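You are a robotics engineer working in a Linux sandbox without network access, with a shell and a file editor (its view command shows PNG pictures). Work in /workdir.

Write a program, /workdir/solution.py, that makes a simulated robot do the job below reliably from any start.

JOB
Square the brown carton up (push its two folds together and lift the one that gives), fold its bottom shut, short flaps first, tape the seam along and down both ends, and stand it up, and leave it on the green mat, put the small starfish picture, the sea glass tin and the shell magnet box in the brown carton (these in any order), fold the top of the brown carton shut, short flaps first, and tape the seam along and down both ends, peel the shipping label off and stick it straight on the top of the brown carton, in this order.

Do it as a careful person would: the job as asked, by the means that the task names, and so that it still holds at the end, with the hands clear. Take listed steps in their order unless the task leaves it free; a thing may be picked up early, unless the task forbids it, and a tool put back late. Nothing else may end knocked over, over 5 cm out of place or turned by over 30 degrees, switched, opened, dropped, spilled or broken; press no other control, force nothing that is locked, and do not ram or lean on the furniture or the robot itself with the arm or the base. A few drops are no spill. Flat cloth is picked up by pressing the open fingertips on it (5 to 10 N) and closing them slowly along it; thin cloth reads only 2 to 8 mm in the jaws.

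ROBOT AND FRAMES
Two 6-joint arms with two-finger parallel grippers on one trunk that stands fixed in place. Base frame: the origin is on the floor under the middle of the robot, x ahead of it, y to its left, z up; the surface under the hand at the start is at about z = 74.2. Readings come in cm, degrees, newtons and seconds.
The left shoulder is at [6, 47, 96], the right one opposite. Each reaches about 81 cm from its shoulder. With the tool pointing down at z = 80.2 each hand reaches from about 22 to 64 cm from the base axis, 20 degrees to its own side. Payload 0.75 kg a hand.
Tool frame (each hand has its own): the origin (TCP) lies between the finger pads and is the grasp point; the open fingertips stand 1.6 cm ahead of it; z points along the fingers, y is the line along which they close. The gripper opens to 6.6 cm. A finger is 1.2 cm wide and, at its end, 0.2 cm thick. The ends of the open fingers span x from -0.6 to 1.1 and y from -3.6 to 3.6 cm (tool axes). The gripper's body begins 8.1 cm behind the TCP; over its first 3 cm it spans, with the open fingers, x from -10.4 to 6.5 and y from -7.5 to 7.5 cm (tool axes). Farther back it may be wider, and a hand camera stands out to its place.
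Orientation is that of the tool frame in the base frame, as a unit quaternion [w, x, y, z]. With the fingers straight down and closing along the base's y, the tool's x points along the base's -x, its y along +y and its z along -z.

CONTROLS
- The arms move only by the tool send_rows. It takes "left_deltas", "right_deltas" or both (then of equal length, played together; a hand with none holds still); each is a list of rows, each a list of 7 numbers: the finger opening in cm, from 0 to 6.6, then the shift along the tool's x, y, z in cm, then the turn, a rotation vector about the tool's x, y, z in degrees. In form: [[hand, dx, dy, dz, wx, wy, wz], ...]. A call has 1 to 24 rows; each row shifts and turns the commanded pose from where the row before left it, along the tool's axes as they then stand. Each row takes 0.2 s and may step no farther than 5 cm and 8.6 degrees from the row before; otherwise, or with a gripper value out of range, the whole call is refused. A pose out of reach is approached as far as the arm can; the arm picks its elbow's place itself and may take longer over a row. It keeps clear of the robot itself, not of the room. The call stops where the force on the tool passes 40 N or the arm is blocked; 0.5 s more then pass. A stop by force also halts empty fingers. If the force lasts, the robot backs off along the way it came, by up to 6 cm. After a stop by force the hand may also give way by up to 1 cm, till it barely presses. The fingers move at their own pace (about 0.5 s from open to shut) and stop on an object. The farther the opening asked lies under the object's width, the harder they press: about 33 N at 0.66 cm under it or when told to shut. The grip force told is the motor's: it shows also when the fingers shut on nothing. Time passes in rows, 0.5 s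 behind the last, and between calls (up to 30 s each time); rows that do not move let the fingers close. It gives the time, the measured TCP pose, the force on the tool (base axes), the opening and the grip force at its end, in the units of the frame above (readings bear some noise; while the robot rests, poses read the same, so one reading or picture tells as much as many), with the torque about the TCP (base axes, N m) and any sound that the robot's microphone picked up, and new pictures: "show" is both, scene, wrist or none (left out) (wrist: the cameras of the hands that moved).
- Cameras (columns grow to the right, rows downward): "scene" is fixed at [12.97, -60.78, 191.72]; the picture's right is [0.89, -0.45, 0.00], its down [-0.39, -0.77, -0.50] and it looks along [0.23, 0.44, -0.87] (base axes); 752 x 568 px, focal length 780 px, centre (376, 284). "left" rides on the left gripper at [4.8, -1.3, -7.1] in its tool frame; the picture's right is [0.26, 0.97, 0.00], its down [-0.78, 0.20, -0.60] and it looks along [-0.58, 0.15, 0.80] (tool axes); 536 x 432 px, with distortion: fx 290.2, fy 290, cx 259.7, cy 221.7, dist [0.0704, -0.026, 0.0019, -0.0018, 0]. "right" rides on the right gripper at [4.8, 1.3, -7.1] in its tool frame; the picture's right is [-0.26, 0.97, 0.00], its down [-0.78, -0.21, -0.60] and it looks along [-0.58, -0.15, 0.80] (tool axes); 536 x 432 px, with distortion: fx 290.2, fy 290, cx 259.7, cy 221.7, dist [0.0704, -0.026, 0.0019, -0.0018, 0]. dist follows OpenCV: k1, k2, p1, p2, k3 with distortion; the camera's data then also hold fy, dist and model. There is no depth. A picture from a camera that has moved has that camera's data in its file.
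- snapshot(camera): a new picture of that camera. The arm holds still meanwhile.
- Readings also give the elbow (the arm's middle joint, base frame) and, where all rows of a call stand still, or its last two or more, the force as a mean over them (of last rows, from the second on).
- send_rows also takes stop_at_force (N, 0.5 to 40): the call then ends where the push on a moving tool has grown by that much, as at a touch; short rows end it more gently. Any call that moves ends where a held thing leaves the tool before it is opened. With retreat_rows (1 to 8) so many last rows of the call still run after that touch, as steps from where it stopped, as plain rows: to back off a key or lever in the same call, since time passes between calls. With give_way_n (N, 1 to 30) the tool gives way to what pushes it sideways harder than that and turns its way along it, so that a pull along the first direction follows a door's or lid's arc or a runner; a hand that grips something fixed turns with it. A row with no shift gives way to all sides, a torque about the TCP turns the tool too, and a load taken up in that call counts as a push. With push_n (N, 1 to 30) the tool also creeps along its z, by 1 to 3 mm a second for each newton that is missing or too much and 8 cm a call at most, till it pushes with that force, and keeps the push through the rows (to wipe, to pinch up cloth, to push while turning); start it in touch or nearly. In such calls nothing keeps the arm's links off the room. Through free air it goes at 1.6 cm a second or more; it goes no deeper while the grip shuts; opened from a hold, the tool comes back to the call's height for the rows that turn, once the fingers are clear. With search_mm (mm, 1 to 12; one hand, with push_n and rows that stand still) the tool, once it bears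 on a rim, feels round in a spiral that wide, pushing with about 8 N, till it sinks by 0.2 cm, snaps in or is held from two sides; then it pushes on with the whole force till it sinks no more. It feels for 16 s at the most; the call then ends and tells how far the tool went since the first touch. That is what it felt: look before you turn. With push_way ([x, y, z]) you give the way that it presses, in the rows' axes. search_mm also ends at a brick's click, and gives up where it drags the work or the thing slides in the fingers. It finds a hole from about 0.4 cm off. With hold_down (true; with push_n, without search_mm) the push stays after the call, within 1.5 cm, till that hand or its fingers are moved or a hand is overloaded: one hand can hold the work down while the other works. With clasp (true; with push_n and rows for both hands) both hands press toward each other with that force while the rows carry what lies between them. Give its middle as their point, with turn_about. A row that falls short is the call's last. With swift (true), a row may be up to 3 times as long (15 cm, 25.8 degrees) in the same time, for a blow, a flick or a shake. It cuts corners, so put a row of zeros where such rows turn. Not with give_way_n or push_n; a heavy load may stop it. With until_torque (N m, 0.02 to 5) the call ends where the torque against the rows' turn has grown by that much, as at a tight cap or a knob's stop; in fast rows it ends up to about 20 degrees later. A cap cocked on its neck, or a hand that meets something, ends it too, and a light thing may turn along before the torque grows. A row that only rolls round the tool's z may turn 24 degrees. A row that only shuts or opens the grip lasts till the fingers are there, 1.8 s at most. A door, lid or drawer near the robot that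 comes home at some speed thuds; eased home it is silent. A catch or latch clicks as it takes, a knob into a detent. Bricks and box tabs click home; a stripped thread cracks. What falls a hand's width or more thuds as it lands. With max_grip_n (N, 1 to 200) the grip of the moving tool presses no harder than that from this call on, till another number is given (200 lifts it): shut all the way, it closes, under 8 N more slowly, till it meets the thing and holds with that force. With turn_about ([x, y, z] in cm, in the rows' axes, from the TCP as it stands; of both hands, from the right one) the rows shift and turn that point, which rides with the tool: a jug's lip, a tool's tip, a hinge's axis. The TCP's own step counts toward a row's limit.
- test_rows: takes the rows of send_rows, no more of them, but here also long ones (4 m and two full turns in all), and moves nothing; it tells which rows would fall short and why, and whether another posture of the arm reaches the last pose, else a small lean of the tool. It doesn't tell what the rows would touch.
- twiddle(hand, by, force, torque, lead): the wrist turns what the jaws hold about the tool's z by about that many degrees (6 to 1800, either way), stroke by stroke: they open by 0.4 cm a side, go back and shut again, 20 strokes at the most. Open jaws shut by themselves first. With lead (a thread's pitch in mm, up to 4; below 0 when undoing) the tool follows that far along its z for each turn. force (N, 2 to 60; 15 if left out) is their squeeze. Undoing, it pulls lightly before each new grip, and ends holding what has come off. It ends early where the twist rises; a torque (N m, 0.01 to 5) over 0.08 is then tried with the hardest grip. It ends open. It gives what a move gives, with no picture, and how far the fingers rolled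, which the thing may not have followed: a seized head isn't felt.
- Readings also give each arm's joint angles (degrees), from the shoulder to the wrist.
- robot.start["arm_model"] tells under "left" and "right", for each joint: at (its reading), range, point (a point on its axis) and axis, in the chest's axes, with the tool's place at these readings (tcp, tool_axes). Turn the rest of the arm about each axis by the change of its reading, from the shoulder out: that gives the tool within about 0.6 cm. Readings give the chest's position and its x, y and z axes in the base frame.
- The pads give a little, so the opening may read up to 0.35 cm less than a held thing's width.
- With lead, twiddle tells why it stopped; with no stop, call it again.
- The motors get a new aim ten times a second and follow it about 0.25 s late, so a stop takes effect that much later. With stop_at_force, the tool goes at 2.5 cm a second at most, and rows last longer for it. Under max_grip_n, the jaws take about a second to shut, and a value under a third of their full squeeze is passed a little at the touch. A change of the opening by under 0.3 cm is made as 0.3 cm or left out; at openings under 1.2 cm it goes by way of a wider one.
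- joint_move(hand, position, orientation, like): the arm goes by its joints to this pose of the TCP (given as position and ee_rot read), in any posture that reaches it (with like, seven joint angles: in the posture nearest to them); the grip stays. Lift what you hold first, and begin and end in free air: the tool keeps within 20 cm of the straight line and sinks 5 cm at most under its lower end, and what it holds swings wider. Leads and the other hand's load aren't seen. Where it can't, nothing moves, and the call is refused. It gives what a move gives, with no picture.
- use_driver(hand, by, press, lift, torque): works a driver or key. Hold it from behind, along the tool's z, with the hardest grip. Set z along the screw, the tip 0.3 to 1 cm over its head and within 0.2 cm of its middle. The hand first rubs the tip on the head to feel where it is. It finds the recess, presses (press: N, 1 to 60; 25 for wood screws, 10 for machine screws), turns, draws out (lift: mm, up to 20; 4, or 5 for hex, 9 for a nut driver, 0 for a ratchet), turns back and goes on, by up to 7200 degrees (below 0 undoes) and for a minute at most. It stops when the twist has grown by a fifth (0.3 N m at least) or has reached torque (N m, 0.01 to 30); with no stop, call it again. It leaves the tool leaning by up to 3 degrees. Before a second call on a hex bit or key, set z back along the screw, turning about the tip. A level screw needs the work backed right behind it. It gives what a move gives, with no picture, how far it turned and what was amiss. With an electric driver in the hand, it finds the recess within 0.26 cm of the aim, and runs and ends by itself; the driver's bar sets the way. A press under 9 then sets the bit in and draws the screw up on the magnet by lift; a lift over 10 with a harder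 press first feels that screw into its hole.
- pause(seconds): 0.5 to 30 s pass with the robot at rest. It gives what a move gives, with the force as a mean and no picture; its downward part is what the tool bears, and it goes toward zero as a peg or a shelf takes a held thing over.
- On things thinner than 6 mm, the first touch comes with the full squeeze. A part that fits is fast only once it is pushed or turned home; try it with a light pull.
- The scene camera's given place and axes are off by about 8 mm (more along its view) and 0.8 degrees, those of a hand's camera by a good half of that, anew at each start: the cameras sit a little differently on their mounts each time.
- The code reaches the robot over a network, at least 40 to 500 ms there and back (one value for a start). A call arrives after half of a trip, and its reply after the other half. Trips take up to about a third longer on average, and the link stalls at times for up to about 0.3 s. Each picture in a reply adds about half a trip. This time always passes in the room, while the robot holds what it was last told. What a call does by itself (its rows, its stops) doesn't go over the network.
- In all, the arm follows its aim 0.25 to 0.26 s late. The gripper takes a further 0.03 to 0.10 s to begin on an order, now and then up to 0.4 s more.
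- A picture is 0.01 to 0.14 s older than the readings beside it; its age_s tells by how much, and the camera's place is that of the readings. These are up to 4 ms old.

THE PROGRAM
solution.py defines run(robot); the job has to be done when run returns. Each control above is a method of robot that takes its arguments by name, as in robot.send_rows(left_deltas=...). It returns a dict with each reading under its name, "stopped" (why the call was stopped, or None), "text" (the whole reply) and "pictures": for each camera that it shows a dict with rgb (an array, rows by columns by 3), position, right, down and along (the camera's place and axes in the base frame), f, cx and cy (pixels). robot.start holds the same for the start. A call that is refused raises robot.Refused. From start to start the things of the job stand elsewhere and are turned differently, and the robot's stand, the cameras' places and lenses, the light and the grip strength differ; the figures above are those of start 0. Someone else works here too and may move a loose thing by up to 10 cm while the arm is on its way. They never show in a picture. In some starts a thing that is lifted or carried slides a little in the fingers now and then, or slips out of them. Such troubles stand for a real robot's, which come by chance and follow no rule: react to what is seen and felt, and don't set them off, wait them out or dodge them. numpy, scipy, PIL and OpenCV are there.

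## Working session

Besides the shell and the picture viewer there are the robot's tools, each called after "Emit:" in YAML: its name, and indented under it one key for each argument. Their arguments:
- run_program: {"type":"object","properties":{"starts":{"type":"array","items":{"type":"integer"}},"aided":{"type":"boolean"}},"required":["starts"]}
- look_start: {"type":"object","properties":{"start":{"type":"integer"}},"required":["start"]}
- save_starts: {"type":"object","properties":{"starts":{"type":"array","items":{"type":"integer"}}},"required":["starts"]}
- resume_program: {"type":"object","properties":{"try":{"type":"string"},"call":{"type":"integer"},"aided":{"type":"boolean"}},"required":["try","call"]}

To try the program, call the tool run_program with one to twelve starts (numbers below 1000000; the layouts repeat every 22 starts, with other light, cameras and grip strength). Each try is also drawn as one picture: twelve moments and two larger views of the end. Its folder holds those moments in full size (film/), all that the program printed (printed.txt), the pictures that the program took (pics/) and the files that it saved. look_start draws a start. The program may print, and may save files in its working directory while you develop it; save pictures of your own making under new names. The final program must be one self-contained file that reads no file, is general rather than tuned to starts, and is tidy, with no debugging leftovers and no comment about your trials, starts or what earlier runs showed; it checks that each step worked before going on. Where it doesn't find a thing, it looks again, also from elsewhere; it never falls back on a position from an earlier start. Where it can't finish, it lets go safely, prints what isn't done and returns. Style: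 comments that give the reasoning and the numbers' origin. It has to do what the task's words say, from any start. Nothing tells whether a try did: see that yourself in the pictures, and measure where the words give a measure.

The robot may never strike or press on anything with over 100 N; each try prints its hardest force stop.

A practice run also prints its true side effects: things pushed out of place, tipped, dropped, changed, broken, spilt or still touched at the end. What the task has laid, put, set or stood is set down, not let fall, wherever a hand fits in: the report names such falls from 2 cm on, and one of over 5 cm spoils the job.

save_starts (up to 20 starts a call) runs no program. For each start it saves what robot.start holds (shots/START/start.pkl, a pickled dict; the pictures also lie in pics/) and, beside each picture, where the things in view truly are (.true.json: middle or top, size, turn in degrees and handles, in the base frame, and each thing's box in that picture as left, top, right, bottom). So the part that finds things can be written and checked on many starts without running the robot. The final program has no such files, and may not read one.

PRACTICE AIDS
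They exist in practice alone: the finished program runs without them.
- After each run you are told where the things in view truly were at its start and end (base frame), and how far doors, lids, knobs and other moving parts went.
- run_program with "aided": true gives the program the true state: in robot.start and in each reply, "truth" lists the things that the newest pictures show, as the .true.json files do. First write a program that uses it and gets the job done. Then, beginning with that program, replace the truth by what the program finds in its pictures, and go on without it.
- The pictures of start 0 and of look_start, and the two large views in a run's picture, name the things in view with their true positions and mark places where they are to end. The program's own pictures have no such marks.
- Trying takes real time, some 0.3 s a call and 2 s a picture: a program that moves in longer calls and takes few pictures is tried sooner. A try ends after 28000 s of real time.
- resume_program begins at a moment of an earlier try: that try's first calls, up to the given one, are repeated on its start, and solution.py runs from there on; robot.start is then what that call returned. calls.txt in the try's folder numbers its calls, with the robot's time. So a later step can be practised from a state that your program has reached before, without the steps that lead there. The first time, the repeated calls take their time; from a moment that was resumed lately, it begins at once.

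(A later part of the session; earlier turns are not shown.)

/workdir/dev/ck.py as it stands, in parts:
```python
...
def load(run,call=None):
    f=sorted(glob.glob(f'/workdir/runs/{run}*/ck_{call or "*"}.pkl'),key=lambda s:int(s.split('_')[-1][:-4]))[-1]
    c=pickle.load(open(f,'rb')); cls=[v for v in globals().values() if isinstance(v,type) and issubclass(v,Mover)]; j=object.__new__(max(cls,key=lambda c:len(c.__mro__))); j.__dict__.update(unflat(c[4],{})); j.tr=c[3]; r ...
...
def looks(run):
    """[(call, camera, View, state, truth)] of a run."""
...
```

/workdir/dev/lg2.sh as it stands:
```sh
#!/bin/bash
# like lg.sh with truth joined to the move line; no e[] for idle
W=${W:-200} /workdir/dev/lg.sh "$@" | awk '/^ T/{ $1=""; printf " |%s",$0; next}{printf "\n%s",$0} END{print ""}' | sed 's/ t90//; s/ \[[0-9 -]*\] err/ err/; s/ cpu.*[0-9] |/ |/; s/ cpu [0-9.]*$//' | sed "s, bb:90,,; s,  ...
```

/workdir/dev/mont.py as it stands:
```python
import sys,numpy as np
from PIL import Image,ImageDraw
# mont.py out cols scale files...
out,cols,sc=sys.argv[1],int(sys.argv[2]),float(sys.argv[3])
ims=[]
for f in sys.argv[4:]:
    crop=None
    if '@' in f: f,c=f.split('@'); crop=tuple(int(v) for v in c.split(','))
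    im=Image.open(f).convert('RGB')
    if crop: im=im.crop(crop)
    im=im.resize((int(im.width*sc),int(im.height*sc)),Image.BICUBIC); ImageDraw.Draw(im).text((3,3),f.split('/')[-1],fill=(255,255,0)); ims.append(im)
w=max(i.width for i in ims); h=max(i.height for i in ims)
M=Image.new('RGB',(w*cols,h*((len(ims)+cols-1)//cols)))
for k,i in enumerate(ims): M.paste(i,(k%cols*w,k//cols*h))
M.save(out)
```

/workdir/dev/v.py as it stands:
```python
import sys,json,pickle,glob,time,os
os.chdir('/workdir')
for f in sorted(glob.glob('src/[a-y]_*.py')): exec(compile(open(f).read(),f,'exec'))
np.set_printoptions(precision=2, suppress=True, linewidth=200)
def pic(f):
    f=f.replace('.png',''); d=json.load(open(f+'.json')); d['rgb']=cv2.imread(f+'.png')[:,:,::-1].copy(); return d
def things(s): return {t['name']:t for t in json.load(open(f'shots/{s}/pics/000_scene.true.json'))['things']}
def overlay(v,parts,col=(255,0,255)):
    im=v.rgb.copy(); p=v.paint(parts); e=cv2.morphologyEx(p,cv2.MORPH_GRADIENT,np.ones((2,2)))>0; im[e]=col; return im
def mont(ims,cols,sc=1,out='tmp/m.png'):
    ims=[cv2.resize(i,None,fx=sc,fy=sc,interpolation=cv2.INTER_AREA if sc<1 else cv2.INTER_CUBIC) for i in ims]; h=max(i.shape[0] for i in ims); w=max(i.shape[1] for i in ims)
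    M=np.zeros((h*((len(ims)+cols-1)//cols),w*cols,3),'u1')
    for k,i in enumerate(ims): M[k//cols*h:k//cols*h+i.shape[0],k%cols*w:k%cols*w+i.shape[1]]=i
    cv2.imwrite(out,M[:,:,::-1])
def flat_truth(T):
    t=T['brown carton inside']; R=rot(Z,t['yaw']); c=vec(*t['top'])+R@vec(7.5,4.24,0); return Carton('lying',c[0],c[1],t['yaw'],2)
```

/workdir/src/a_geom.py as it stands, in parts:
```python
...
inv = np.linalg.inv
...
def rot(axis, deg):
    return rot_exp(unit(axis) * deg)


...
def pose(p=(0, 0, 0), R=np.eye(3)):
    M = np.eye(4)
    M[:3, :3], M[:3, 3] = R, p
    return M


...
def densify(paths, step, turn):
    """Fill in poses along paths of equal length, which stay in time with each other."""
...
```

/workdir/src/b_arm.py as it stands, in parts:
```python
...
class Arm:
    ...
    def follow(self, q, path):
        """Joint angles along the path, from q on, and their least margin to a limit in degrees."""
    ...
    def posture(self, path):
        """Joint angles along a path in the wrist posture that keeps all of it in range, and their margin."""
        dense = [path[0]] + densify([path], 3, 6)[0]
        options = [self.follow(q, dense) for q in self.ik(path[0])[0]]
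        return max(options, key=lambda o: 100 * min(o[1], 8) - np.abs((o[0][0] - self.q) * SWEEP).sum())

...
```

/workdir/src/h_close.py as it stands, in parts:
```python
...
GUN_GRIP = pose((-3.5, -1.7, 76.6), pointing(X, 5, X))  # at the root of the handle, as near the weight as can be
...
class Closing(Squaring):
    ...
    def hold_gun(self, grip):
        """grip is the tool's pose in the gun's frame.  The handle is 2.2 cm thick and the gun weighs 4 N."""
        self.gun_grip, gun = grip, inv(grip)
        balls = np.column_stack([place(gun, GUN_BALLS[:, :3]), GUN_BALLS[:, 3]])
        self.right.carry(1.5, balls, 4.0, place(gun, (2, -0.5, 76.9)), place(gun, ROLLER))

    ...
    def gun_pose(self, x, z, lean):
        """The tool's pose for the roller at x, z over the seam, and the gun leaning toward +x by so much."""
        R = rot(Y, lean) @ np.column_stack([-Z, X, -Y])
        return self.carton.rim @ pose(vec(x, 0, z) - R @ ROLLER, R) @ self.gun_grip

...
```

```bash
cd /workdir; cat dev/lg.sh; ls runs/075_start1; wc -l runs/075_start1/log.txt; tail -5 runs/075_start1/log.txt | cut -c1-200
```

```text
#!/bin/bash
# compact log: lg.sh run [from-step] ; Q=1 drops move lines
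D=$(ls -d /workdir/runs/$1* | head -1)
sed "s/'//g; s/: /:/g; s/, /,/g; s/  */ /g; s/\[ /[/g; s/ \]/]/g; s/-0\. /0 /g; s/-0\.\]/0]/g; s/\([0-9]\)\. /\1 /g; s/\([0-9]\)\.\]/\1]/g; s/\[0 0 0 0\] //" $D/log.txt | awk -v s="$2" -v e="$3" 's==""{p=1} $1=="=="&&$2==s{p=1} p; e!=""&&$1=="=="&&$2==e{exit}' | { if [ -n "$Q" ]; then grep -v '^[0-9]* [lr]\['; else cat; fi; } | cut -c1-${W:-170}
calls.txt
ck_0.pkl
ck_123.pkl
ck_145.pkl
ck_189.pkl
ck_236.pkl
ck_60.pkl
ck_82.pkl
film
film.png
log.txt
looks.pkl
pics
printed.txt
solution.py
232 runs/075_start1/log.txt
    ~~~~~~~~~^^^^^^^^^^^^^^^^^^^
  File "solution.py", line 423, in play
    raise Shortfall("a pose was out of reach")
<run_path>.Shortfall: a pose was out of reach
```

```bash
cd /workdir; for n in 1 11 7; do echo "#### $n"; W=230 dev/lg2.sh 075_start$n tape | tail -16 | cut -c1-230; done
```

```text
#### 1
294 !! heard:rip
294 r[31.3 2.4 86.4] e[-0.2 -0.3 -0.3] F[-4 4 -1] g2.2 | lw:88 C[33.8,-11.7,86.6] y-48 G[-0.0 -0.0 0.4] tw-1,2
295 r[30.4 3.3 86.2] e[-0.5 -0.1 -0.4] F[0 4 -6] g2.2 | lw:88 C[33.8,-11.7,86.6] y-48 G[0.1 -0.0 0.2] tw-1,1
296 r[26.7 7.5 86.5] e[-0.6 -0.1 -0.4] F[0 5 -5] g2.2 | lw:88 C[33.8,-11.7,86.6] y-48 G[0.2 -0.1 0.3] tw-1,2
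297 !! heard:snap
297 r[25.3 9.4 87.1] e[-0.4 -0.1 -0.4] F[0 3 -5] g2.2 | lw:88 C[33.8,-11.7,86.6] y-48 G[0.2 -0.0 0.1] tw-0,0
298 l[43.6 -3 92.4] e[-0.2 0.2 -0.2] F[0 1 -2] g0 | lw:88 C[33.8,-11.6,86.6] y-48 G[0.2 -0.0 0.1] tw-0,0
299 l[42.4 3.7 98.2] e[-0.1 0 -0.2] F[4 -3 0] g0 r[28.6 5.6 98.3] e[-0.3 -0.1 -0.1] F[2 4 -4] g2.2 | lw:88 C[33.8,-11.6,86.6] y-48 G[0.1 -0.0 0.2] tw-0,0
300 !! right hand out of reach,approached as far as the arm can:row 10 (row 10:the arm cant take that pose from this posture; short by 0.9 cm and 1.0 degrees)
300 r[36 -2.7 98.3] e[-10.7 12.3 0] F[2 3 -4] g2.2 | lw:88 C[33.8,-11.6,86.6] y-48 G[0.1 -0.0 0.2] tw-0,-0
 File "solution.py",line 435,in go
 self.play(tracks,**options)
 File "solution.py",line 423,in play
 raise Shortfall("a pose was out of reach")
<run_path>.Shortfall:a pose was out of reach

#### 11
314 !! heard:rip
314 r[33.4 2.4 86.1] e[0.1 -0.2 -0.6] F[-4 4 -2] g2.2 | lw:88 C[36.4,-11.8,86.6] y-45 G[0.2 -0.0 0.4] tw-1,2
315 r[32.5 3.5 86.1] e[-0.2 0.1 -0.5] F[1 4 -5] g2.2 | lw:88 C[36.4,-11.8,86.6] y-45 G[0.3 0.0 0.5] tw-0,1
316 r[28.8 7.4 86.2] e[-0.1 0 -0.7] F[0 3 -6] g2.2 | lw:88 C[36.4,-11.8,86.6] y-45 G[0.2 -0.1 0.4] tw-1,1
317 !! heard:snap
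317 r[27.1 9.5 87.2] e[-0.1 0.3 -0.3] F[1 4 -5] g2.2 | lw:88 C[36.4,-11.8,86.6] y-45 G[0.3 -0.1 0.4] tw-0,1
318 l[45.9 -3.1 92.4] e[-0.2 -0.3 -0.2] F[-1 0 -2] g0.07 | lw:88 C[36.4,-11.7,86.6] y-45 G[0.3 -0.1 0.4] tw-1,1
319 l[44.6 3.6 98.7] e[0.2 -0.4 0.3] F[3 -3 0] g0.07 r[30.6 5.7 97.8] e[0 0.1 -0.6] F[1 1 -6] g2.2 | lw:88 C[36.4,-11.7,86.6] y-45 G[0.3 -0.0 0.4] tw-1,1
320 !! right hand out of reach,approached as far as the arm can:row 8 (row 8:the arm cant take that pose from this posture; short by 0.8 cm and 1.0 degrees)
320 r[36.9 -0.8 98.1] e[-12.6 13.6 -0.3] F[3 4 -4] g2.2 | lw:88 C[36.4,-11.7,86.6] y-45 G[0.2 -0.0 0.4] tw0,-0
 File "solution.py",line 435,in go
 self.play(tracks,**options)
 File "solution.py",line 423,in play
 raise Shortfall("a pose was out of reach")
<run_path>.Shortfall:a pose was out of reach

#### 7
290 r[32.8 3.1 89.3] e[-0.5 -0.3 -1.5] F[0 6 -6] g2.2 | bt:2 lw:88 C[36.2,-11.1,86.6] y-47 G[-0.0 0.2 0.4] tw0,6
291 r[32.9 3.1 89.4] e[-0.7 -0.1 -1.4] F[-2 7 -5] g2.2 | bt:2 lw:88 C[36.2,-11.1,86.6] y-47 G[0.1 0.1 0.4] tw0,6
292 r[32.9 3 89.4] e[-0.9 0.1 -1.4] F[-3 8 -5] g2.2 | bt:2 lw:88 C[36.2,-11.1,86.6] y-47 G[0.0 0.2 0.4] tw0,6
293 r[33 3.1 89.5] e[-0.3 -0.4 -1.1] F[-4 1 -4] g2.2 | bt:2 lw:88 C[36.2,-11.1,86.6] y-47 G[0.1 0.1 0.4] tw-0,6
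294 r[33.1 3 85.9] e[-0.2 -0.4 -0.8] F[-4 4 -1] g2.2 | bt:2 lw:88 C[36.2,-11.1,86.6] y-47 G[0.0 0.1 0.4] tw0,6
295 r[32.1 3.9 85.4] e[-0.5 -0.2 -1.2] F[0 4 -5] g2.2 | lw:88 C[36.2,-11.1,86.6] y-47 G[0.2 0.1 0.4] tw-1,7
296 r[28.6 7.7 85.5] e[-0.3 -0.6 -1.4] F[1 3 -6] g2.2 | lw:88 C[36.2,-11.1,86.6] y-47 G[0.1 0.1 0.5] tw-0,6
297 r[27 9.8 86.3] e[-0.2 -0.3 -1.2] F[0 4 -5] g2.2 | lw:88 C[36.2,-11.1,86.6] y-47 G[-0.0 0.1 0.5] tw0,6
298 l[45.8 -2.1 92.2] e[-0.2 0.1 -0.4] F[-2 1 -2] g0 | lw:88 C[36.2,-11.0,86.6] y-47 G[-0.0 0.1 0.5] tw-1,6
299 l[44.7 4.8 97.7] e[0 0.1 -0.7] F[5 -3 0] g0 r[30.5 6.2 97.2] e[-0.1 -0.2 -1.2] F[0 1 -6] g2.2 | lw:88 C[36.2,-11.0,86.6] y-47 G[0.0 0.0 0.3] tw-0,6
 File "solution.py",line 1563,in tape_seam
 self.go({right:self.gun_pose(12,7,30)},1.5)
 File "solution.py",line 434,in go
 raise Trouble("the path is out of the %s arms range" % arm.name)
<run_path>.Trouble:the path is out of the right arms range
```

```bash
cd /workdir; W=220 dev/lg2.sh 075_start3 tape | cut -c1-220; echo; W=220 dev/lg2.sh 075_start6 tape | cut -c1-220
```

```text
== tape call 273 t 604
 spot tape gun 0.83 [41.8 -39.7] 10 err [-0.3 -0.1] -0
279 r[38.8 -42.2 78] e[0 0.1 0.1] F[2 0 1] g5 | bt:-2 ft:4 C[34.3,-12.5,86.6] y-47
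280 r[38.9 -41.6 74.9] e[-0.1 0 -0.1] F[0 0 2] g5
281 r[38.9 -41.6 74.9] e[0 0 -0.1] F[-5 -2 15] g2.3
282 r[57.2 -45.2 84.9] e[-0.2 0.1 -0.6] F[-1 0 -7] g2.2 | bt:-2 ft:4 C[34.3,-12.5,86.6] y-47 G[0.7 -0.1 -0.1] tw1,-5
 in hand [1.3 0 -4.1] [0 28 0] agree 0.50 | bt:-2 ft:4 C[34.3,-12.5,86.6] y-47 G[2.7 0.1 -4.4] tw0,-15
290 r[51.9 -19.7 95.5] e[0 -0.1 0.1] F[-5 0 -5] g2.2 | bt:-2 ft:4 C[34.3,-12.5,86.6] y-47 G[2.6 0.2 -4.4] tw0,-15
 carton [40.2 -7.2] turn -47.0 skew 90 err [0.3 0.2] turn -0.4 skew 1 agree 0.98 misfit 3197 | bt:-2 ft:4 C[34.3,-12.6,86.6] y-47 G[2.5 0.3 -4.5] tw0,-15
293 r[50.5 -18.4 87.4] e[0.2 -0.3 0.2] F[2 0 -3] g2.2 | bt:-2 ft:4 C[34.3,-12.6,86.6] y-47 G[2.7 0.2 -4.5] tw0,-15
295 r[49.9 -17.7 86.6] e[0.2 -0.2 -0.6] F[6 -1 -6] g2.2 | bt:-2 ft:4 C[34.3,-12.6,86.6] y-47 G[2.7 0.1 -4.5] tw0,-15
296 r[49.9 -17.7 86.5] e[0.4 -0.4 -0.7] F[8 -1 -5] g2.2
297 r[49.9 -17.7 86.5] e[0.6 -0.7 -0.7] F[8 -2 -5] g2.2 | bt:-2 ft:4 C[34.3,-12.6,86.6] y-47 G[2.6 0.1 -4.5] tw1,-15
298 r[49.7 -17.5 86.7] e[0.1 0 -0.5] F[4 -5 -5] g2.2 | bt:-2 ft:4 C[34.3,-12.6,86.6] y-47 G[2.6 0.2 -4.5] tw2,-15
299 r[49.6 -17.1 88.4] e[-0.1 0.4 0.2] F[-2 -5 -4] g2.3 | bt:-2 ft:4 C[34.3,-12.6,86.6] y-47 G[2.5 0.5 -4.5] tw5,-15
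300 r[49.8 -17.2 91.3] e[0.1 0.2 0.2] F[-1 -6 -4] g2.3 | bt:-2 ft:4 C[34.3,-12.6,86.6] y-47 G[2.5 0.5 -4.5] tw6,-15
301 r[50.3 -18.1 86.5] e[-0.1 0.1 -0.7] F[6 1 -6] g2.3 | bt:-2 ft:4 C[34.3,-12.6,86.6] y-47 G[2.6 0.4 -4.5] tw6,-15
302 r[49.4 -17 86.7] e[-0.3 0.4 -0.5] F[10 -4 -5] g2.3 | bt:-2 C[34.3,-12.6,86.6] y-47 G[2.6 0.5 -4.5] tw6,-15
303 r[49.3 -16.8 88.2] e[-0.4 0.6 0] F[-2 -5 -5] g2.3 | bt:-2 ft:4 C[34.3,-12.6,86.6] y-47 G[2.4 0.6 -4.5] tw7,-16
304 r[49.7 -17 91.3] e[0 0.4 0.2] F[-1 -4 -4] g2.3 | bt:-2 ft:4 C[34.3,-12.6,86.6] y-47 G[2.4 0.6 -4.6] tw7,-16
305 r[50.3 -18.1 86.6] e[-0.1 0.1 -0.6] F[6 1 -6] g2.3 | bt:-2 ft:4 C[34.3,-12.6,86.6] y-47 G[2.4 0.5 -4.5] tw7,-15
306 r[49.2 -16.9 86.7] e[-0.5 0.6 -0.5] F[9 -5 -5] g2.3 | bt:-2 C[34.3,-12.6,86.6] y-47 G[2.4 0.5 -4.5] tw7,-15
307 r[49.3 -16.9 87.6] e[-0.4 0.6 -0.6] F[0 -4 -6] g2.3 | bt:-2 C[34.3,-12.6,86.6] y-47 G[2.5 0.7 -4.5] tw8,-15
308 r[49.6 -17 91.3] e[-0.1 0.4 0.2] F[0 -6 -5] g2.3 | bt:-2 ft:4 C[34.3,-12.6,86.6] y-47 G[2.4 0.7 -4.5] tw8,-16
309 r[50.3 -18 86.7] e[-0.1 0.1 -0.5] F[5 0 -6] g2.3 | bt:-2 ft:4 C[34.3,-12.6,86.6] y-47 G[2.5 0.5 -4.5] tw7,-15
 File "solution.py",line 1569,in tape_up
 self.tape_seam()
 File "solution.py",line 1523,in tape_seam
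 raise Trouble("the tape does not stick")
<run_path>.Trouble:the tape does not stick



== tape call 240 t 514
 spot tape gun 0.84 [52 -37.4] 4 err [-0.2 0.1] -0
246 r[48.6 -39.6 77.9] e[-0.1 0 -0.1] F[-2 -1 1] g5 | bt:-2 ft:4 C[34.9,-13.1,86.6] y-44
247 r[49.1 -39.2 75] e[0.2 -0.2 0] F[-3 -1 0] g5
251 r[49 -39 75.3] e[0.1 0 0.2] F[1 0 0] g2.2
252 r[66.8 -45.1 85.5] e[-0.1 -0.3 0] F[0 0 -7] g2.2 | bt:-2 ft:4 C[34.9,-13.1,86.6] y-44 G[0.3 0.2 -0.5] tw1,-5
 in hand [6.7 0 -4.3] [0 32.3 0] agree 0.69 | bt:-2 ft:4 C[34.9,-13.2,86.6] y-44 G[6.6 0.1 -2.6] tw3,27
257 r[52.8 -19.7 95.1] e[0 -0.1 -0.3] F[-5 0 -5] g2.2 | bt:-2 ft:4 C[34.9,-13.2,86.6] y-44 G[6.5 -0.0 -2.6] tw3,27
 carton [40.4 -7.7] turn -44.7 skew 90 err [0.2 0.0] turn -0.6 skew 0 agree 0.99 misfit 692 | bt:-2 ft:4 C[34.9,-13.2,86.6] y-44 G[6.5 0.0 -2.7] tw2,27
260 r[51.5 -19.2 86.8] e[0.6 -1 -0.4] F[4 -2 -2] g2.2 | bt:-2 C[34.9,-13.2,86.6] y-44 G[6.5 0.0 -2.6] tw3,27
263 r[50.4 -17.6 86.6] e[0 0.1 -0.6] F[11 -4 -6] g2.3 | bt:-2 C[34.9,-13.2,86.6] y-44 G[6.1 0.5 -2.5] tw12,35
264 r[50.3 -17.4 86.6] e[0.1 -0.1 -0.6] F[10 -4 -6] g2.4 | bt:-2 C[34.9,-13.2,86.6] y-44 G[6.0 0.4 -2.5] tw13,36
265 r[50.1 -17.3 86.6] e[0.2 -0.2 -0.6] F[10 -4 -4] g2.4 | bt:-2 C[34.9,-13.2,86.6] y-44 G[6.0 0.5 -2.6] tw13,36
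266 r[50 -17.3 86.5] e[0.4 -0.4 -0.7] F[11 -6 -5] g2.4 | bt:-2 C[34.9,-13.2,86.6] y-44 G[5.9 0.5 -2.6] tw13,36
267 r[49.6 -17.1 86.5] e[-0.4 0.2 -0.7] F[5 -7 -5] g2.4 | rt:2 C[34.9,-13.2,86.6] y-44 G[5.9 0.6 -2.6] tw15,35
268 r[49.5 -16.7 88.2] e[-0.6 0.6 0] F[1 -6 -6] g2.5 | bt:-2 C[34.9,-13.2,86.6] y-44 G[6.0 0.8 -2.7] tw18,33
269 r[49.8 -17.2 90.9] e[-0.3 0.1 -0.2] F[3 -8 -5] g2.6 | bt:-2 C[34.8,-13.2,86.6] y-44 G[6.0 1.0 -2.6] tw21,32
270 r[50.2 -17.2 87.1] e[-0.6 0.8 -0.1] F[7 0 -6] g2.5 | bt:-2 C[34.8,-13.2,86.6] y-44 G[6.1 0.7 -2.5] tw16,34
271 r[49.3 -16.5 86.7] e[-0.8 0.8 -0.5] F[11 -5 -4] g2.5 | rt:2 C[34.8,-13.2,86.6] y-44 G[6.0 0.8 -2.4] tw18,36
272 r[49.1 -16.3 87.7] e[-1 1 -0.5] F[3 -6 -7] g2.6 | bt:-2 C[34.8,-13.2,86.6] y-44 G[5.9 0.9 -2.5] tw20,35
273 r[49.6 -16.7 91] e[-0.5 0.6 -0.1] F[2 -8 -5] g2.6 | bt:-2 C[34.8,-13.2,86.6] y-44 G[6.0 1.0 -2.5] tw22,35
274 r[50.2 -17.1 87] e[-0.6 0.9 -0.2] F[7 0 -6] g2.5 | bt:-2 C[34.8,-13.2,86.6] y-44 G[6.2 0.7 -2.3] tw16,35
275 r[49.1 -16.2 86.6] e[-1 1.1 -0.6] F[11 -4 -6] g2.5 | rt:2 C[34.8,-13.2,86.6] y-44 G[5.9 0.9 -2.3] tw20,39
276 r[49 -16 87.6] e[-1.1 1.3 -0.6] F[4 -5 -7] g2.6 | rt:2 C[34.8,-13.2,86.6] y-44 G[6.0 1.0 -2.3] tw21,38
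277 r[48.8 -16.3 90.3] e[-1.3 1 -0.8] F[-2 -5 -9] g2.8 | bt:-2 C[34.8,-13.2,86.6] y-44 G[6.0 1.4 -2.3] tw26,37
278 r[50.2 -17.2 87] e[-0.6 0.8 -0.2] F[6 -1 -5] g2.4 | bt:-2 C[34.8,-13.2,86.6] y-44 G[6.3 0.6 -2.2] tw16,37
 File "solution.py",line 1569,in tape_up
 self.tape_seam()
 File "solution.py",line 1523,in tape_seam
 raise Trouble("the tape does not stick")
<run_path>.Trouble:the tape does not stick
```

```bash
cd /workdir; cat > tmp/a.py <<'E'
exec(open('/workdir/dev/ck.py').read())
ims=[]
for run in ('075_start3','075_start6','075_start7','075_start1'):
    L=looks(run); 
    k=[i for i,l in enumerate(L) if l[1]=='right'][-1]+1
    n,cam,make,st,tr=L[k]; v=make(); print(run,n,cam,v.file)
    im=v.rgb.copy(); im[v.clear==0]//=2
    ims.append(im)
mont(ims,2,1)
E
python3 tmp/a.py; ls runs/064*/pics | head -50; grep -l "right" runs/0[3-7]*/calls.txt | wc -l
```

```text
075_start3 289 scene /workdir/runs/075_start3/pics/327_scene.png
075_start6 256 scene /workdir/runs/075_start6/pics/291_scene.png
075_start7 252 scene /workdir/runs/075_start7/pics/291_scene.png
075_start1 252 scene /workdir/runs/075_start1/pics/290_scene.png
581_right.json
581_right.png
587_right.json
587_right.png
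592_right.json
592_right.png
595_right.json
595_right.png
597_scene.json
597_scene.png
604_right.json
604_right.png
606_scene.json
606_scene.png
610_right.json
610_right.png
612_scene.json
612_scene.png
616_scene.json
616_scene.png
646_scene.json
646_scene.png
0
```

View /workdir/tmp/m.png

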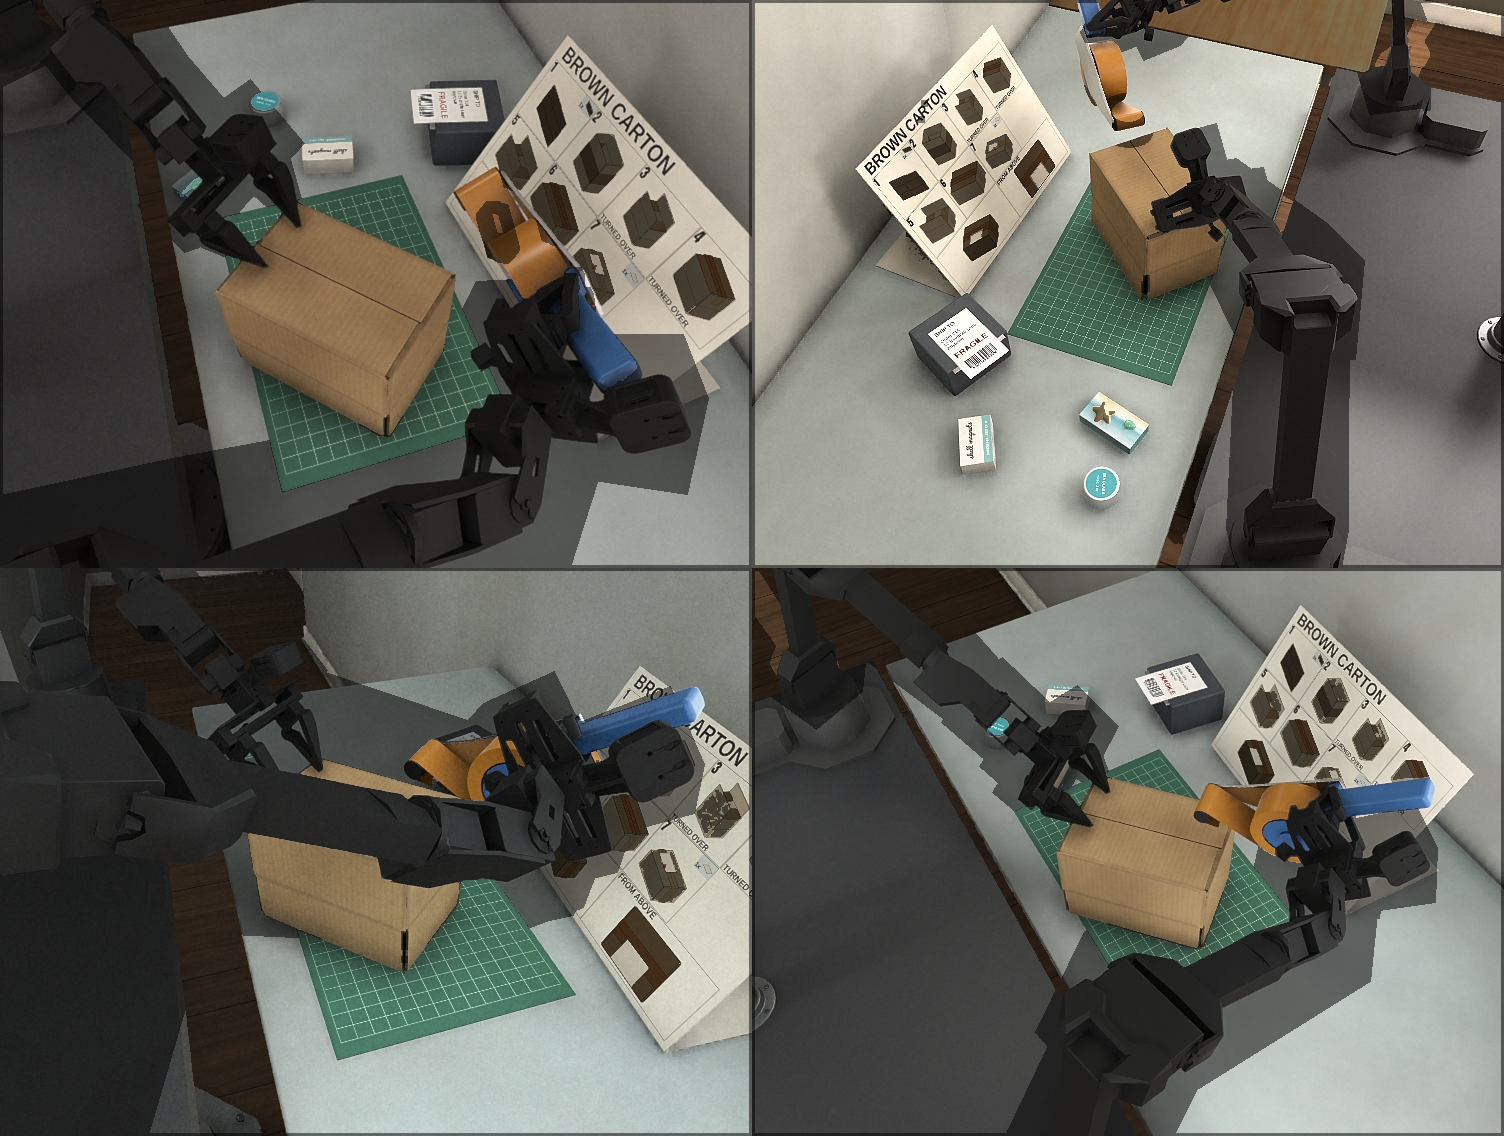

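```bash
cd /workdir; d=$(ls -d runs/064*); python3 dev/mont.py tmp/m.png 3 1 $d/pics/581_right.png $d/pics/587_right.png $d/pics/592_right.png $d/pics/595_right.png $d/pics/604_right.png $d/pics/610_right.png; grep -h "in hand" runs/07[45]*/log.txt; for r in runs/075*; do echo $r $(grep -A1 "in hand" $r/log.txt | grep -o "G\[.*"); done
```

```text
   in hand [ 0.2  0.  -0.3] [0. 2. 0.] agree 0.71
   in hand [-0.4  0.  -0.2] [0.  7.4 0. ] agree 0.92
   in hand [-0.3  0.  -0.1] [0.  7.9 0. ] agree 0.89
   in hand [-0.5  0.   0. ] [0.  4.9 0. ] agree 0.89
   in hand [-0.1  0.   0. ] [0.  7.7 0. ] agree 0.89
   in hand [-0.1  0.  -0.3] [0. 3. 0.] agree 0.72
   in hand [-0.2  0.   0.2] [0.  6.9 0. ] agree 0.84
   in hand [ 1.3  0.  -4.1] [ 0. 28.  0.] agree 0.50
   in hand [-0.4  0.  -0. ] [0.  6.6 0. ] agree 0.89
   in hand [-0.2  0.  -0.5] [0.  2.1 0. ] agree 0.74
   in hand [-0.5  0.  -0.5] [0.  2.2 0. ] agree 0.74
   in hand [ 6.7  0.  -4.3] [ 0.  32.3  0. ] agree 0.69
   in hand [ 0.1  0.  -0.1] [ 0.  11.3  0. ] agree 0.92
   in hand [ 0.5  0.  -0.1] [0.  2.6 0. ] agree 0.89
runs/075_start0 G[-0.1 -0.1 0.4] tw1,2
runs/075_start1 G[-0.1 0.1 0.4] tw1,4
runs/075_start10 G[0.3 -0.1 -0.4] tw1,-0
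runs/075_start11 G[0.3 0.0 0.5] tw1,2
runs/075_start12
runs/075_start3 G[2.7 0.1 -4.4] tw0,-15
runs/075_start4 G[-0.2 -0.2 0.3] tw1,1
runs/075_start5 G[0.1 0.0 -0.5] tw0,-0 G[-0.2 0.0 -0.5] tw0,-1
runs/075_start6 G[6.6 0.1 -2.6] tw3,27
runs/075_start7 G[0.2 0.0 0.3] tw1,6
runs/075_start8 G[0.6 0.0 0.1] tw1,-1
runs/075_start9
```

View /workdir/tmp/m.png

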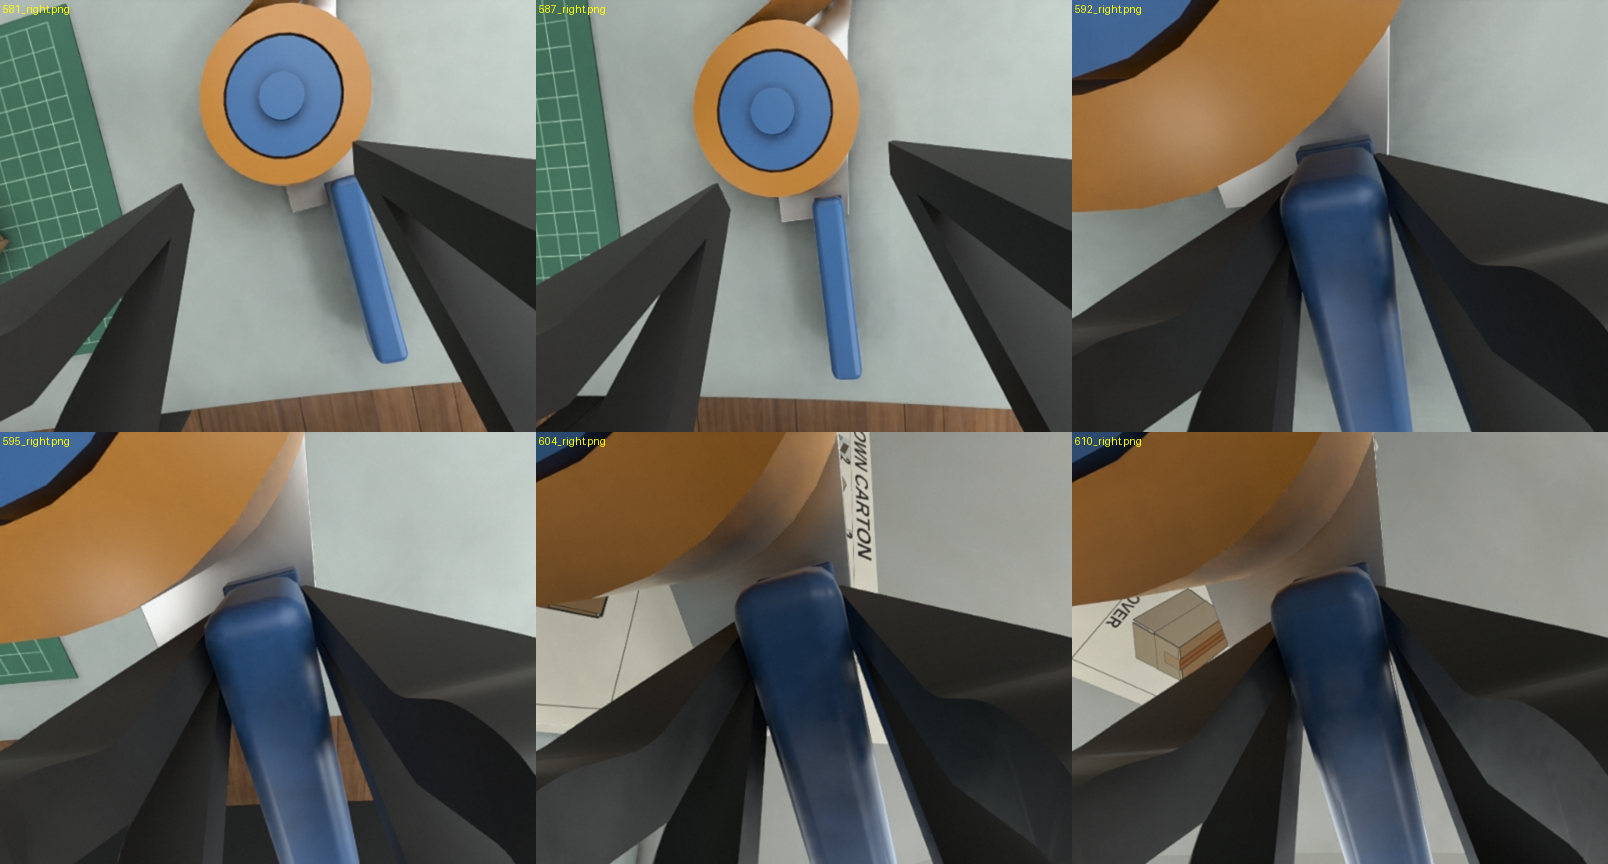

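```bash
cd /workdir; sed -n '278,292p' runs/075_start3/calls.txt | cut -c1-250; echo; sed -n '246,258p' runs/075_start6/calls.txt | cut -c1-200; grep -n "^28[2-9]" runs/075_start3/log.txt | cut -c1-250; grep -n "^24[7-9]\|^25[0-6]" runs/075_start6/log.txt | cut -c1-250
```

```text
278 619.9 s snapshot
279 622.8 s send_rows
280 624.5 s send_rows
281 625.9 s send_rows
282 630.6 s send_rows
283 635.7 s send_rows
284 637.0 s joint_move
285 639.8 s send_rows
286 640.9 s send_rows
287 641.9 s send_rows
288 643.0 s pause
289 643.1 s snapshot
290 645.2 s send_rows
291 646.3 s pause
292 646.4 s snapshot

246 522.9 s send_rows
247 524.5 s send_rows
248 525.6 s send_rows
249 526.6 s send_rows
250 527.6 s send_rows
251 529.0 s send_rows
252 533.6 s send_rows
253 539.3 s send_rows
254 540.9 s send_rows
255 542.0 s pause
256 542.1 s snapshot
257 544.2 s send_rows
258 545.3 s pause
144:282  r[ 57.2 -45.2  84.9] e[-0.2  0.1 -0.6] F[-1  0 -7] g2.2
125:247  r[ 49.1 -39.2  75. ] e[ 0.2 -0.2 -0. ] F[-3 -1  0] g5
126:251  r[ 49.  -39.   75.3] e[0.1 0.  0.2] F[1 0 0] g2.2
127:252  r[ 66.8 -45.1  85.5] e[-0.1 -0.3 -0. ] F[ 0  0 -7] g2.2
```

```bash
cd /workdir; cat > tmp/a.py <<'E'
exec(open('/workdir/dev/ck.py').read())
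for run in ('075_start1','075_start11','075_start7','075_start5'):
    j=load(run,[f for f in sorted(int(x.split('_')[-1][:-4]) for x in glob.glob(f'runs/{run}/ck_*')) if pickle.load(open(f'runs/{run}/ck_{f}.pkl','rb'))[2]=='tape'][0])
    R=j.right
    for sw in (0,7):
        j.hold_gun(inv(pose(GUN_GRIP[:3,3])@pose(R=rot(Y,sw))@inv(pose(GUN_GRIP[:3,3])))@GUN_GRIP)
        end,top,low=12.55,1.375,-4.2
        way = ((8, 8, 55), (17, 4, 45), (end, low, 48), (end, 0, 60), (0, top, 15), (-end, top, -30), (-end, low, -60), (-14,-4.8,-30),(-19,-4.5,-12),(-22,-4,-3),(-26, -2, 10),(-21.5,1,5),(-16.5,7,10),(-8,7,16),(0,7,22),(12,7,30))
        Q,m=R.posture([j.gun_pose(*p) for p in way[:11]])
        q=Q[0]; print(run,sw,j.carton.x,j.carton.turn,R.zero,m)
        if run in('075_start1',) or sw==7:
          for a,b in zip(way,way[1:]):
            Q,m=R.follow(q,densify([[j.gun_pose(*a),j.gun_pose(*b)]],1,3)[0]); q=Q[-1]; print('   ',b,(q-R.zero).round(),'%.0f'%m,'s%.0f'%np.abs(Q[:,4]).min())
E
python3 tmp/a.py
```

```text
075_start1 0 40.00080331940893 -49.74570828590749 [ 1.   0.2 -0.5 -3.6  0.7  5.7] 31.937089986397915
    (17, 4, 45) [  2.  18. 104. -58. -48.  88.] 52 s43
    (12.55, -4.2, 48) [  7.  26. 113. -42. -55.  71.] 44 s48
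    (12.55, 0, 60) [  5.  27. 110. -46. -56.  86.] 43 s55
    (0, 1.375, 15) [ 40.   1. 119.   2. -26.  11.] 45 s25
    (-12.55, 1.375, -30) [ 80.  18.  94.  77. -46. -99.] 52 s25
    (-12.55, -4.2, -60) [  87.   38.   84.   74.  -58. -119.] 32 s46
    (-14, -4.8, -30) [ 81.  25.  96.  71. -50. -88.] 33 s49
    (-19, -4.5, -12) [ 80.  22.  97.  70. -47. -71.] 46 s47
    (-22, -4, -3) [ 80.  22.  97.  70. -46. -63.] 48 s46
    (-26, -2, 10) [ 80.  21.  97.  70. -45. -50.] 48 s44
    (-21.5, 1, 5) [ 77.  15.  99.  72. -41. -60.] 51 s40
    (-16.5, 7, 10) [ 69.   5. 101.  75. -31. -62.] 56 s30
    (-8, 7, 16) [ 53.  -2. 111.  45. -20. -28.] 66 s19
    (0, 7, 22) [ 36.  -3. 114. -13. -18.  32.] 64 s16
    (12, 7, 30) [ 13.   5. 108. -57. -34.  78.] 64 s18
075_start1 7 40.00080331940893 -49.74570828590749 [ 1.   0.2 -0.5 -3.6  0.7  5.7] 29.97210105743511
    (17, 4, 45) [  1.  19.  99. -72. -49. 100.] 51 s45
    (12.55, -4.2, 48) [  5.  26. 109. -55. -53.  81.] 44 s48
    (12.55, 0, 60) [  3.  27. 106. -58. -56.  95.] 43 s53
    (0, 1.375, 15) [ 39.  -0. 116. -11. -15.  23.] 44 s14
    (-12.55, 1.375, -30) [  81.   19.   89.   92.  -47. -112.] 51 s14
    (-12.55, -4.2, -60) [  89.   40.   77.   85.  -61. -128.] 30 s48
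    (-14, -4.8, -30) [  82.   25.   92.   84.  -49. -100.] 32 s49
    (-19, -4.5, -12) [ 80.  21.  94.  84. -44. -84.] 46 s43
    (-22, -4, -3) [ 80.  20.  94.  84. -42. -75.] 49 s41
    (-26, -2, 10) [ 79.  19.  95.  82. -38. -62.] 50 s38
    (-21.5, 1, 5) [ 76.  13.  96.  88. -36. -75.] 52 s35
    (-16.5, 7, 10) [ 68.   4.  98.  97. -27. -83.] 58 s26
    (-8, 7, 16) [ 52.  -3. 108.  75. -10. -58.] 67 s10
    (0, 7, 22) [ 35.  -3. 111. -54. -11.  72.] 67 s5
    (12, 7, 30) [ 12.   5. 104. -77. -34.  97.] 65 s12
075_start11 0 42.32285451375385 -47.02112017220789 [-0.2  0.5  0.  -0.2  1.5  2.1] 33.8473248741046
075_start11 7 42.32285451375385 -47.02112017220789 [-0.2  0.5  0.  -0.2  1.5  2.1] 32.26793414265772
    (17, 4, 45) [  3.  25.  89. -80. -51. 109.] 45 s46
    (12.55, -4.2, 48) [  6.  31. 100. -64. -54.  90.] 39 s49
    (12.55, 0, 60) [  4.  33.  96. -66. -57. 104.] 37 s53
    (0, 1.375, 15) [ 37.   3. 112. -35. -18.  45.] 39 s16
    (-12.55, 1.375, -30) [  79.   17.   91.   85.  -43. -106.] 53 s13
    (-12.55, -4.2, -60) [  88.   38.   82.   77.  -59. -120.] 32 s43
    (-14, -4.8, -30) [ 81.  23.  94.  76. -46. -93.] 34 s45
    (-19, -4.5, -12) [ 79.  20.  96.  76. -40. -77.] 47 s39
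    (-22, -4, -3) [ 79.  19.  96.  75. -38. -68.] 50 s37
    (-26, -2, 10) [ 78.  18.  97.  73. -35. -54.] 51 s33
    (-21.5, 1, 5) [ 75.  13.  97.  80. -32. -68.] 53 s30
    (-16.5, 7, 10) [ 66.   4.  98.  91. -21. -78.] 58 s20
    (-8, 7, 16) [ 49.  -0. 105.  38.  -6. -23.] 67 s4
    (0, 7, 22) [ 33.   1. 106. -70. -17.  87.] 69 s4
    (12, 7, 30) [ 12.  11.  96. -84. -38. 104.] 59 s17
075_start7 0 42.04780721376935 -48.077263526638305 [ 0.   0.2 -0.1 -1.6  2.8 -0.3] 31.898998233247355
075_start7 7 42.04780721376935 -48.077263526638305 [ 0.   0.2 -0.1 -1.6  2.8 -0.3] 30.090466204995657
    (17, 4, 45) [  3.  24.  91. -77. -51. 110.] 46 s45
    (12.55, -4.2, 48) [  7.  30. 102. -60. -54.  91.] 40 s48
    (12.55, 0, 60) [  5.  31.  98. -63. -57. 105.] 39 s52
    (0, 1.375, 15) [ 38.   3. 111. -26. -18.  41.] 40 s15
    (-12.55, 1.375, -30) [  80.   19.   88.   88.  -46. -106.] 51 s13
    (-12.55, -4.2, -60) [  88.   40.   78.   80.  -61. -121.] 30 s44
    (-14, -4.8, -30) [ 81.  25.  91.  80. -48. -93.] 32 s46
    (-19, -4.5, -12) [ 79.  22.  93.  80. -43. -77.] 45 s40
    (-22, -4, -3) [ 79.  21.  93.  79. -40. -68.] 48 s38
    (-26, -2, 10) [ 78.  19.  94.  78. -37. -55.] 49 s34
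    (-21.5, 1, 5) [ 75.  14.  94.  84. -34. -68.] 52 s32
    (-16.5, 7, 10) [ 66.   6.  96.  95. -25. -78.] 57 s22
    (-8, 7, 16) [ 51.   0. 104.  63.  -9. -43.] 65 s6
    (0, 7, 22) [ 34.   1. 106. -66. -16.  87.] 69 s4
    (12, 7, 30) [ 13.  10.  97. -82. -37. 106.] 60 s15
075_start5 0 40.13608543178158 -47.13681322226206 [ 0.2 -0.1  0.6 -0.3 -1.1 -1.4] 34.259921561352215
075_start5 7 40.13608543178158 -47.13681322226206 [ 0.2 -0.1  0.6 -0.3 -1.1 -1.4] 32.66381262113521
    (17, 4, 45) [  2.  23.  93. -78. -49. 110.] 47 s47
    (12.55, -4.2, 48) [  6.  29. 104. -63. -52.  91.] 41 s50
    (12.55, 0, 60) [  3.  30. 100. -65. -55. 106.] 40 s54
    (0, 1.375, 15) [ 37.   1. 115. -30. -15.  44.] 41 s16
    (-12.55, 1.375, -30) [  81.   16.   93.   85.  -43. -102.] 54 s14
    (-12.55, -4.2, -60) [  90.   37.   83.   78.  -58. -117.] 33 s45
    (-14, -4.8, -30) [ 83.  23.  96.  77. -46. -89.] 34 s47
    (-19, -4.5, -12) [ 81.  19.  97.  77. -40. -73.] 48 s41
    (-22, -4, -3) [ 80.  18.  98.  76. -38. -64.] 51 s39
    (-26, -2, 10) [ 79.  17.  98.  74. -34. -51.] 52 s35
    (-21.5, 1, 5) [ 76.  11.  99.  80. -31. -64.] 54 s32
    (-16.5, 7, 10) [ 67.   3. 100.  91. -21. -74.] 60 s22
    (-8, 7, 16) [ 51.  -3. 108.  50.  -5. -31.] 68 s6
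    (0, 7, 22) [ 33.  -2. 109. -66. -14.  87.] 69 s5
    (12, 7, 30) [ 12.   8. 100. -82. -36. 105.] 62 s16
```

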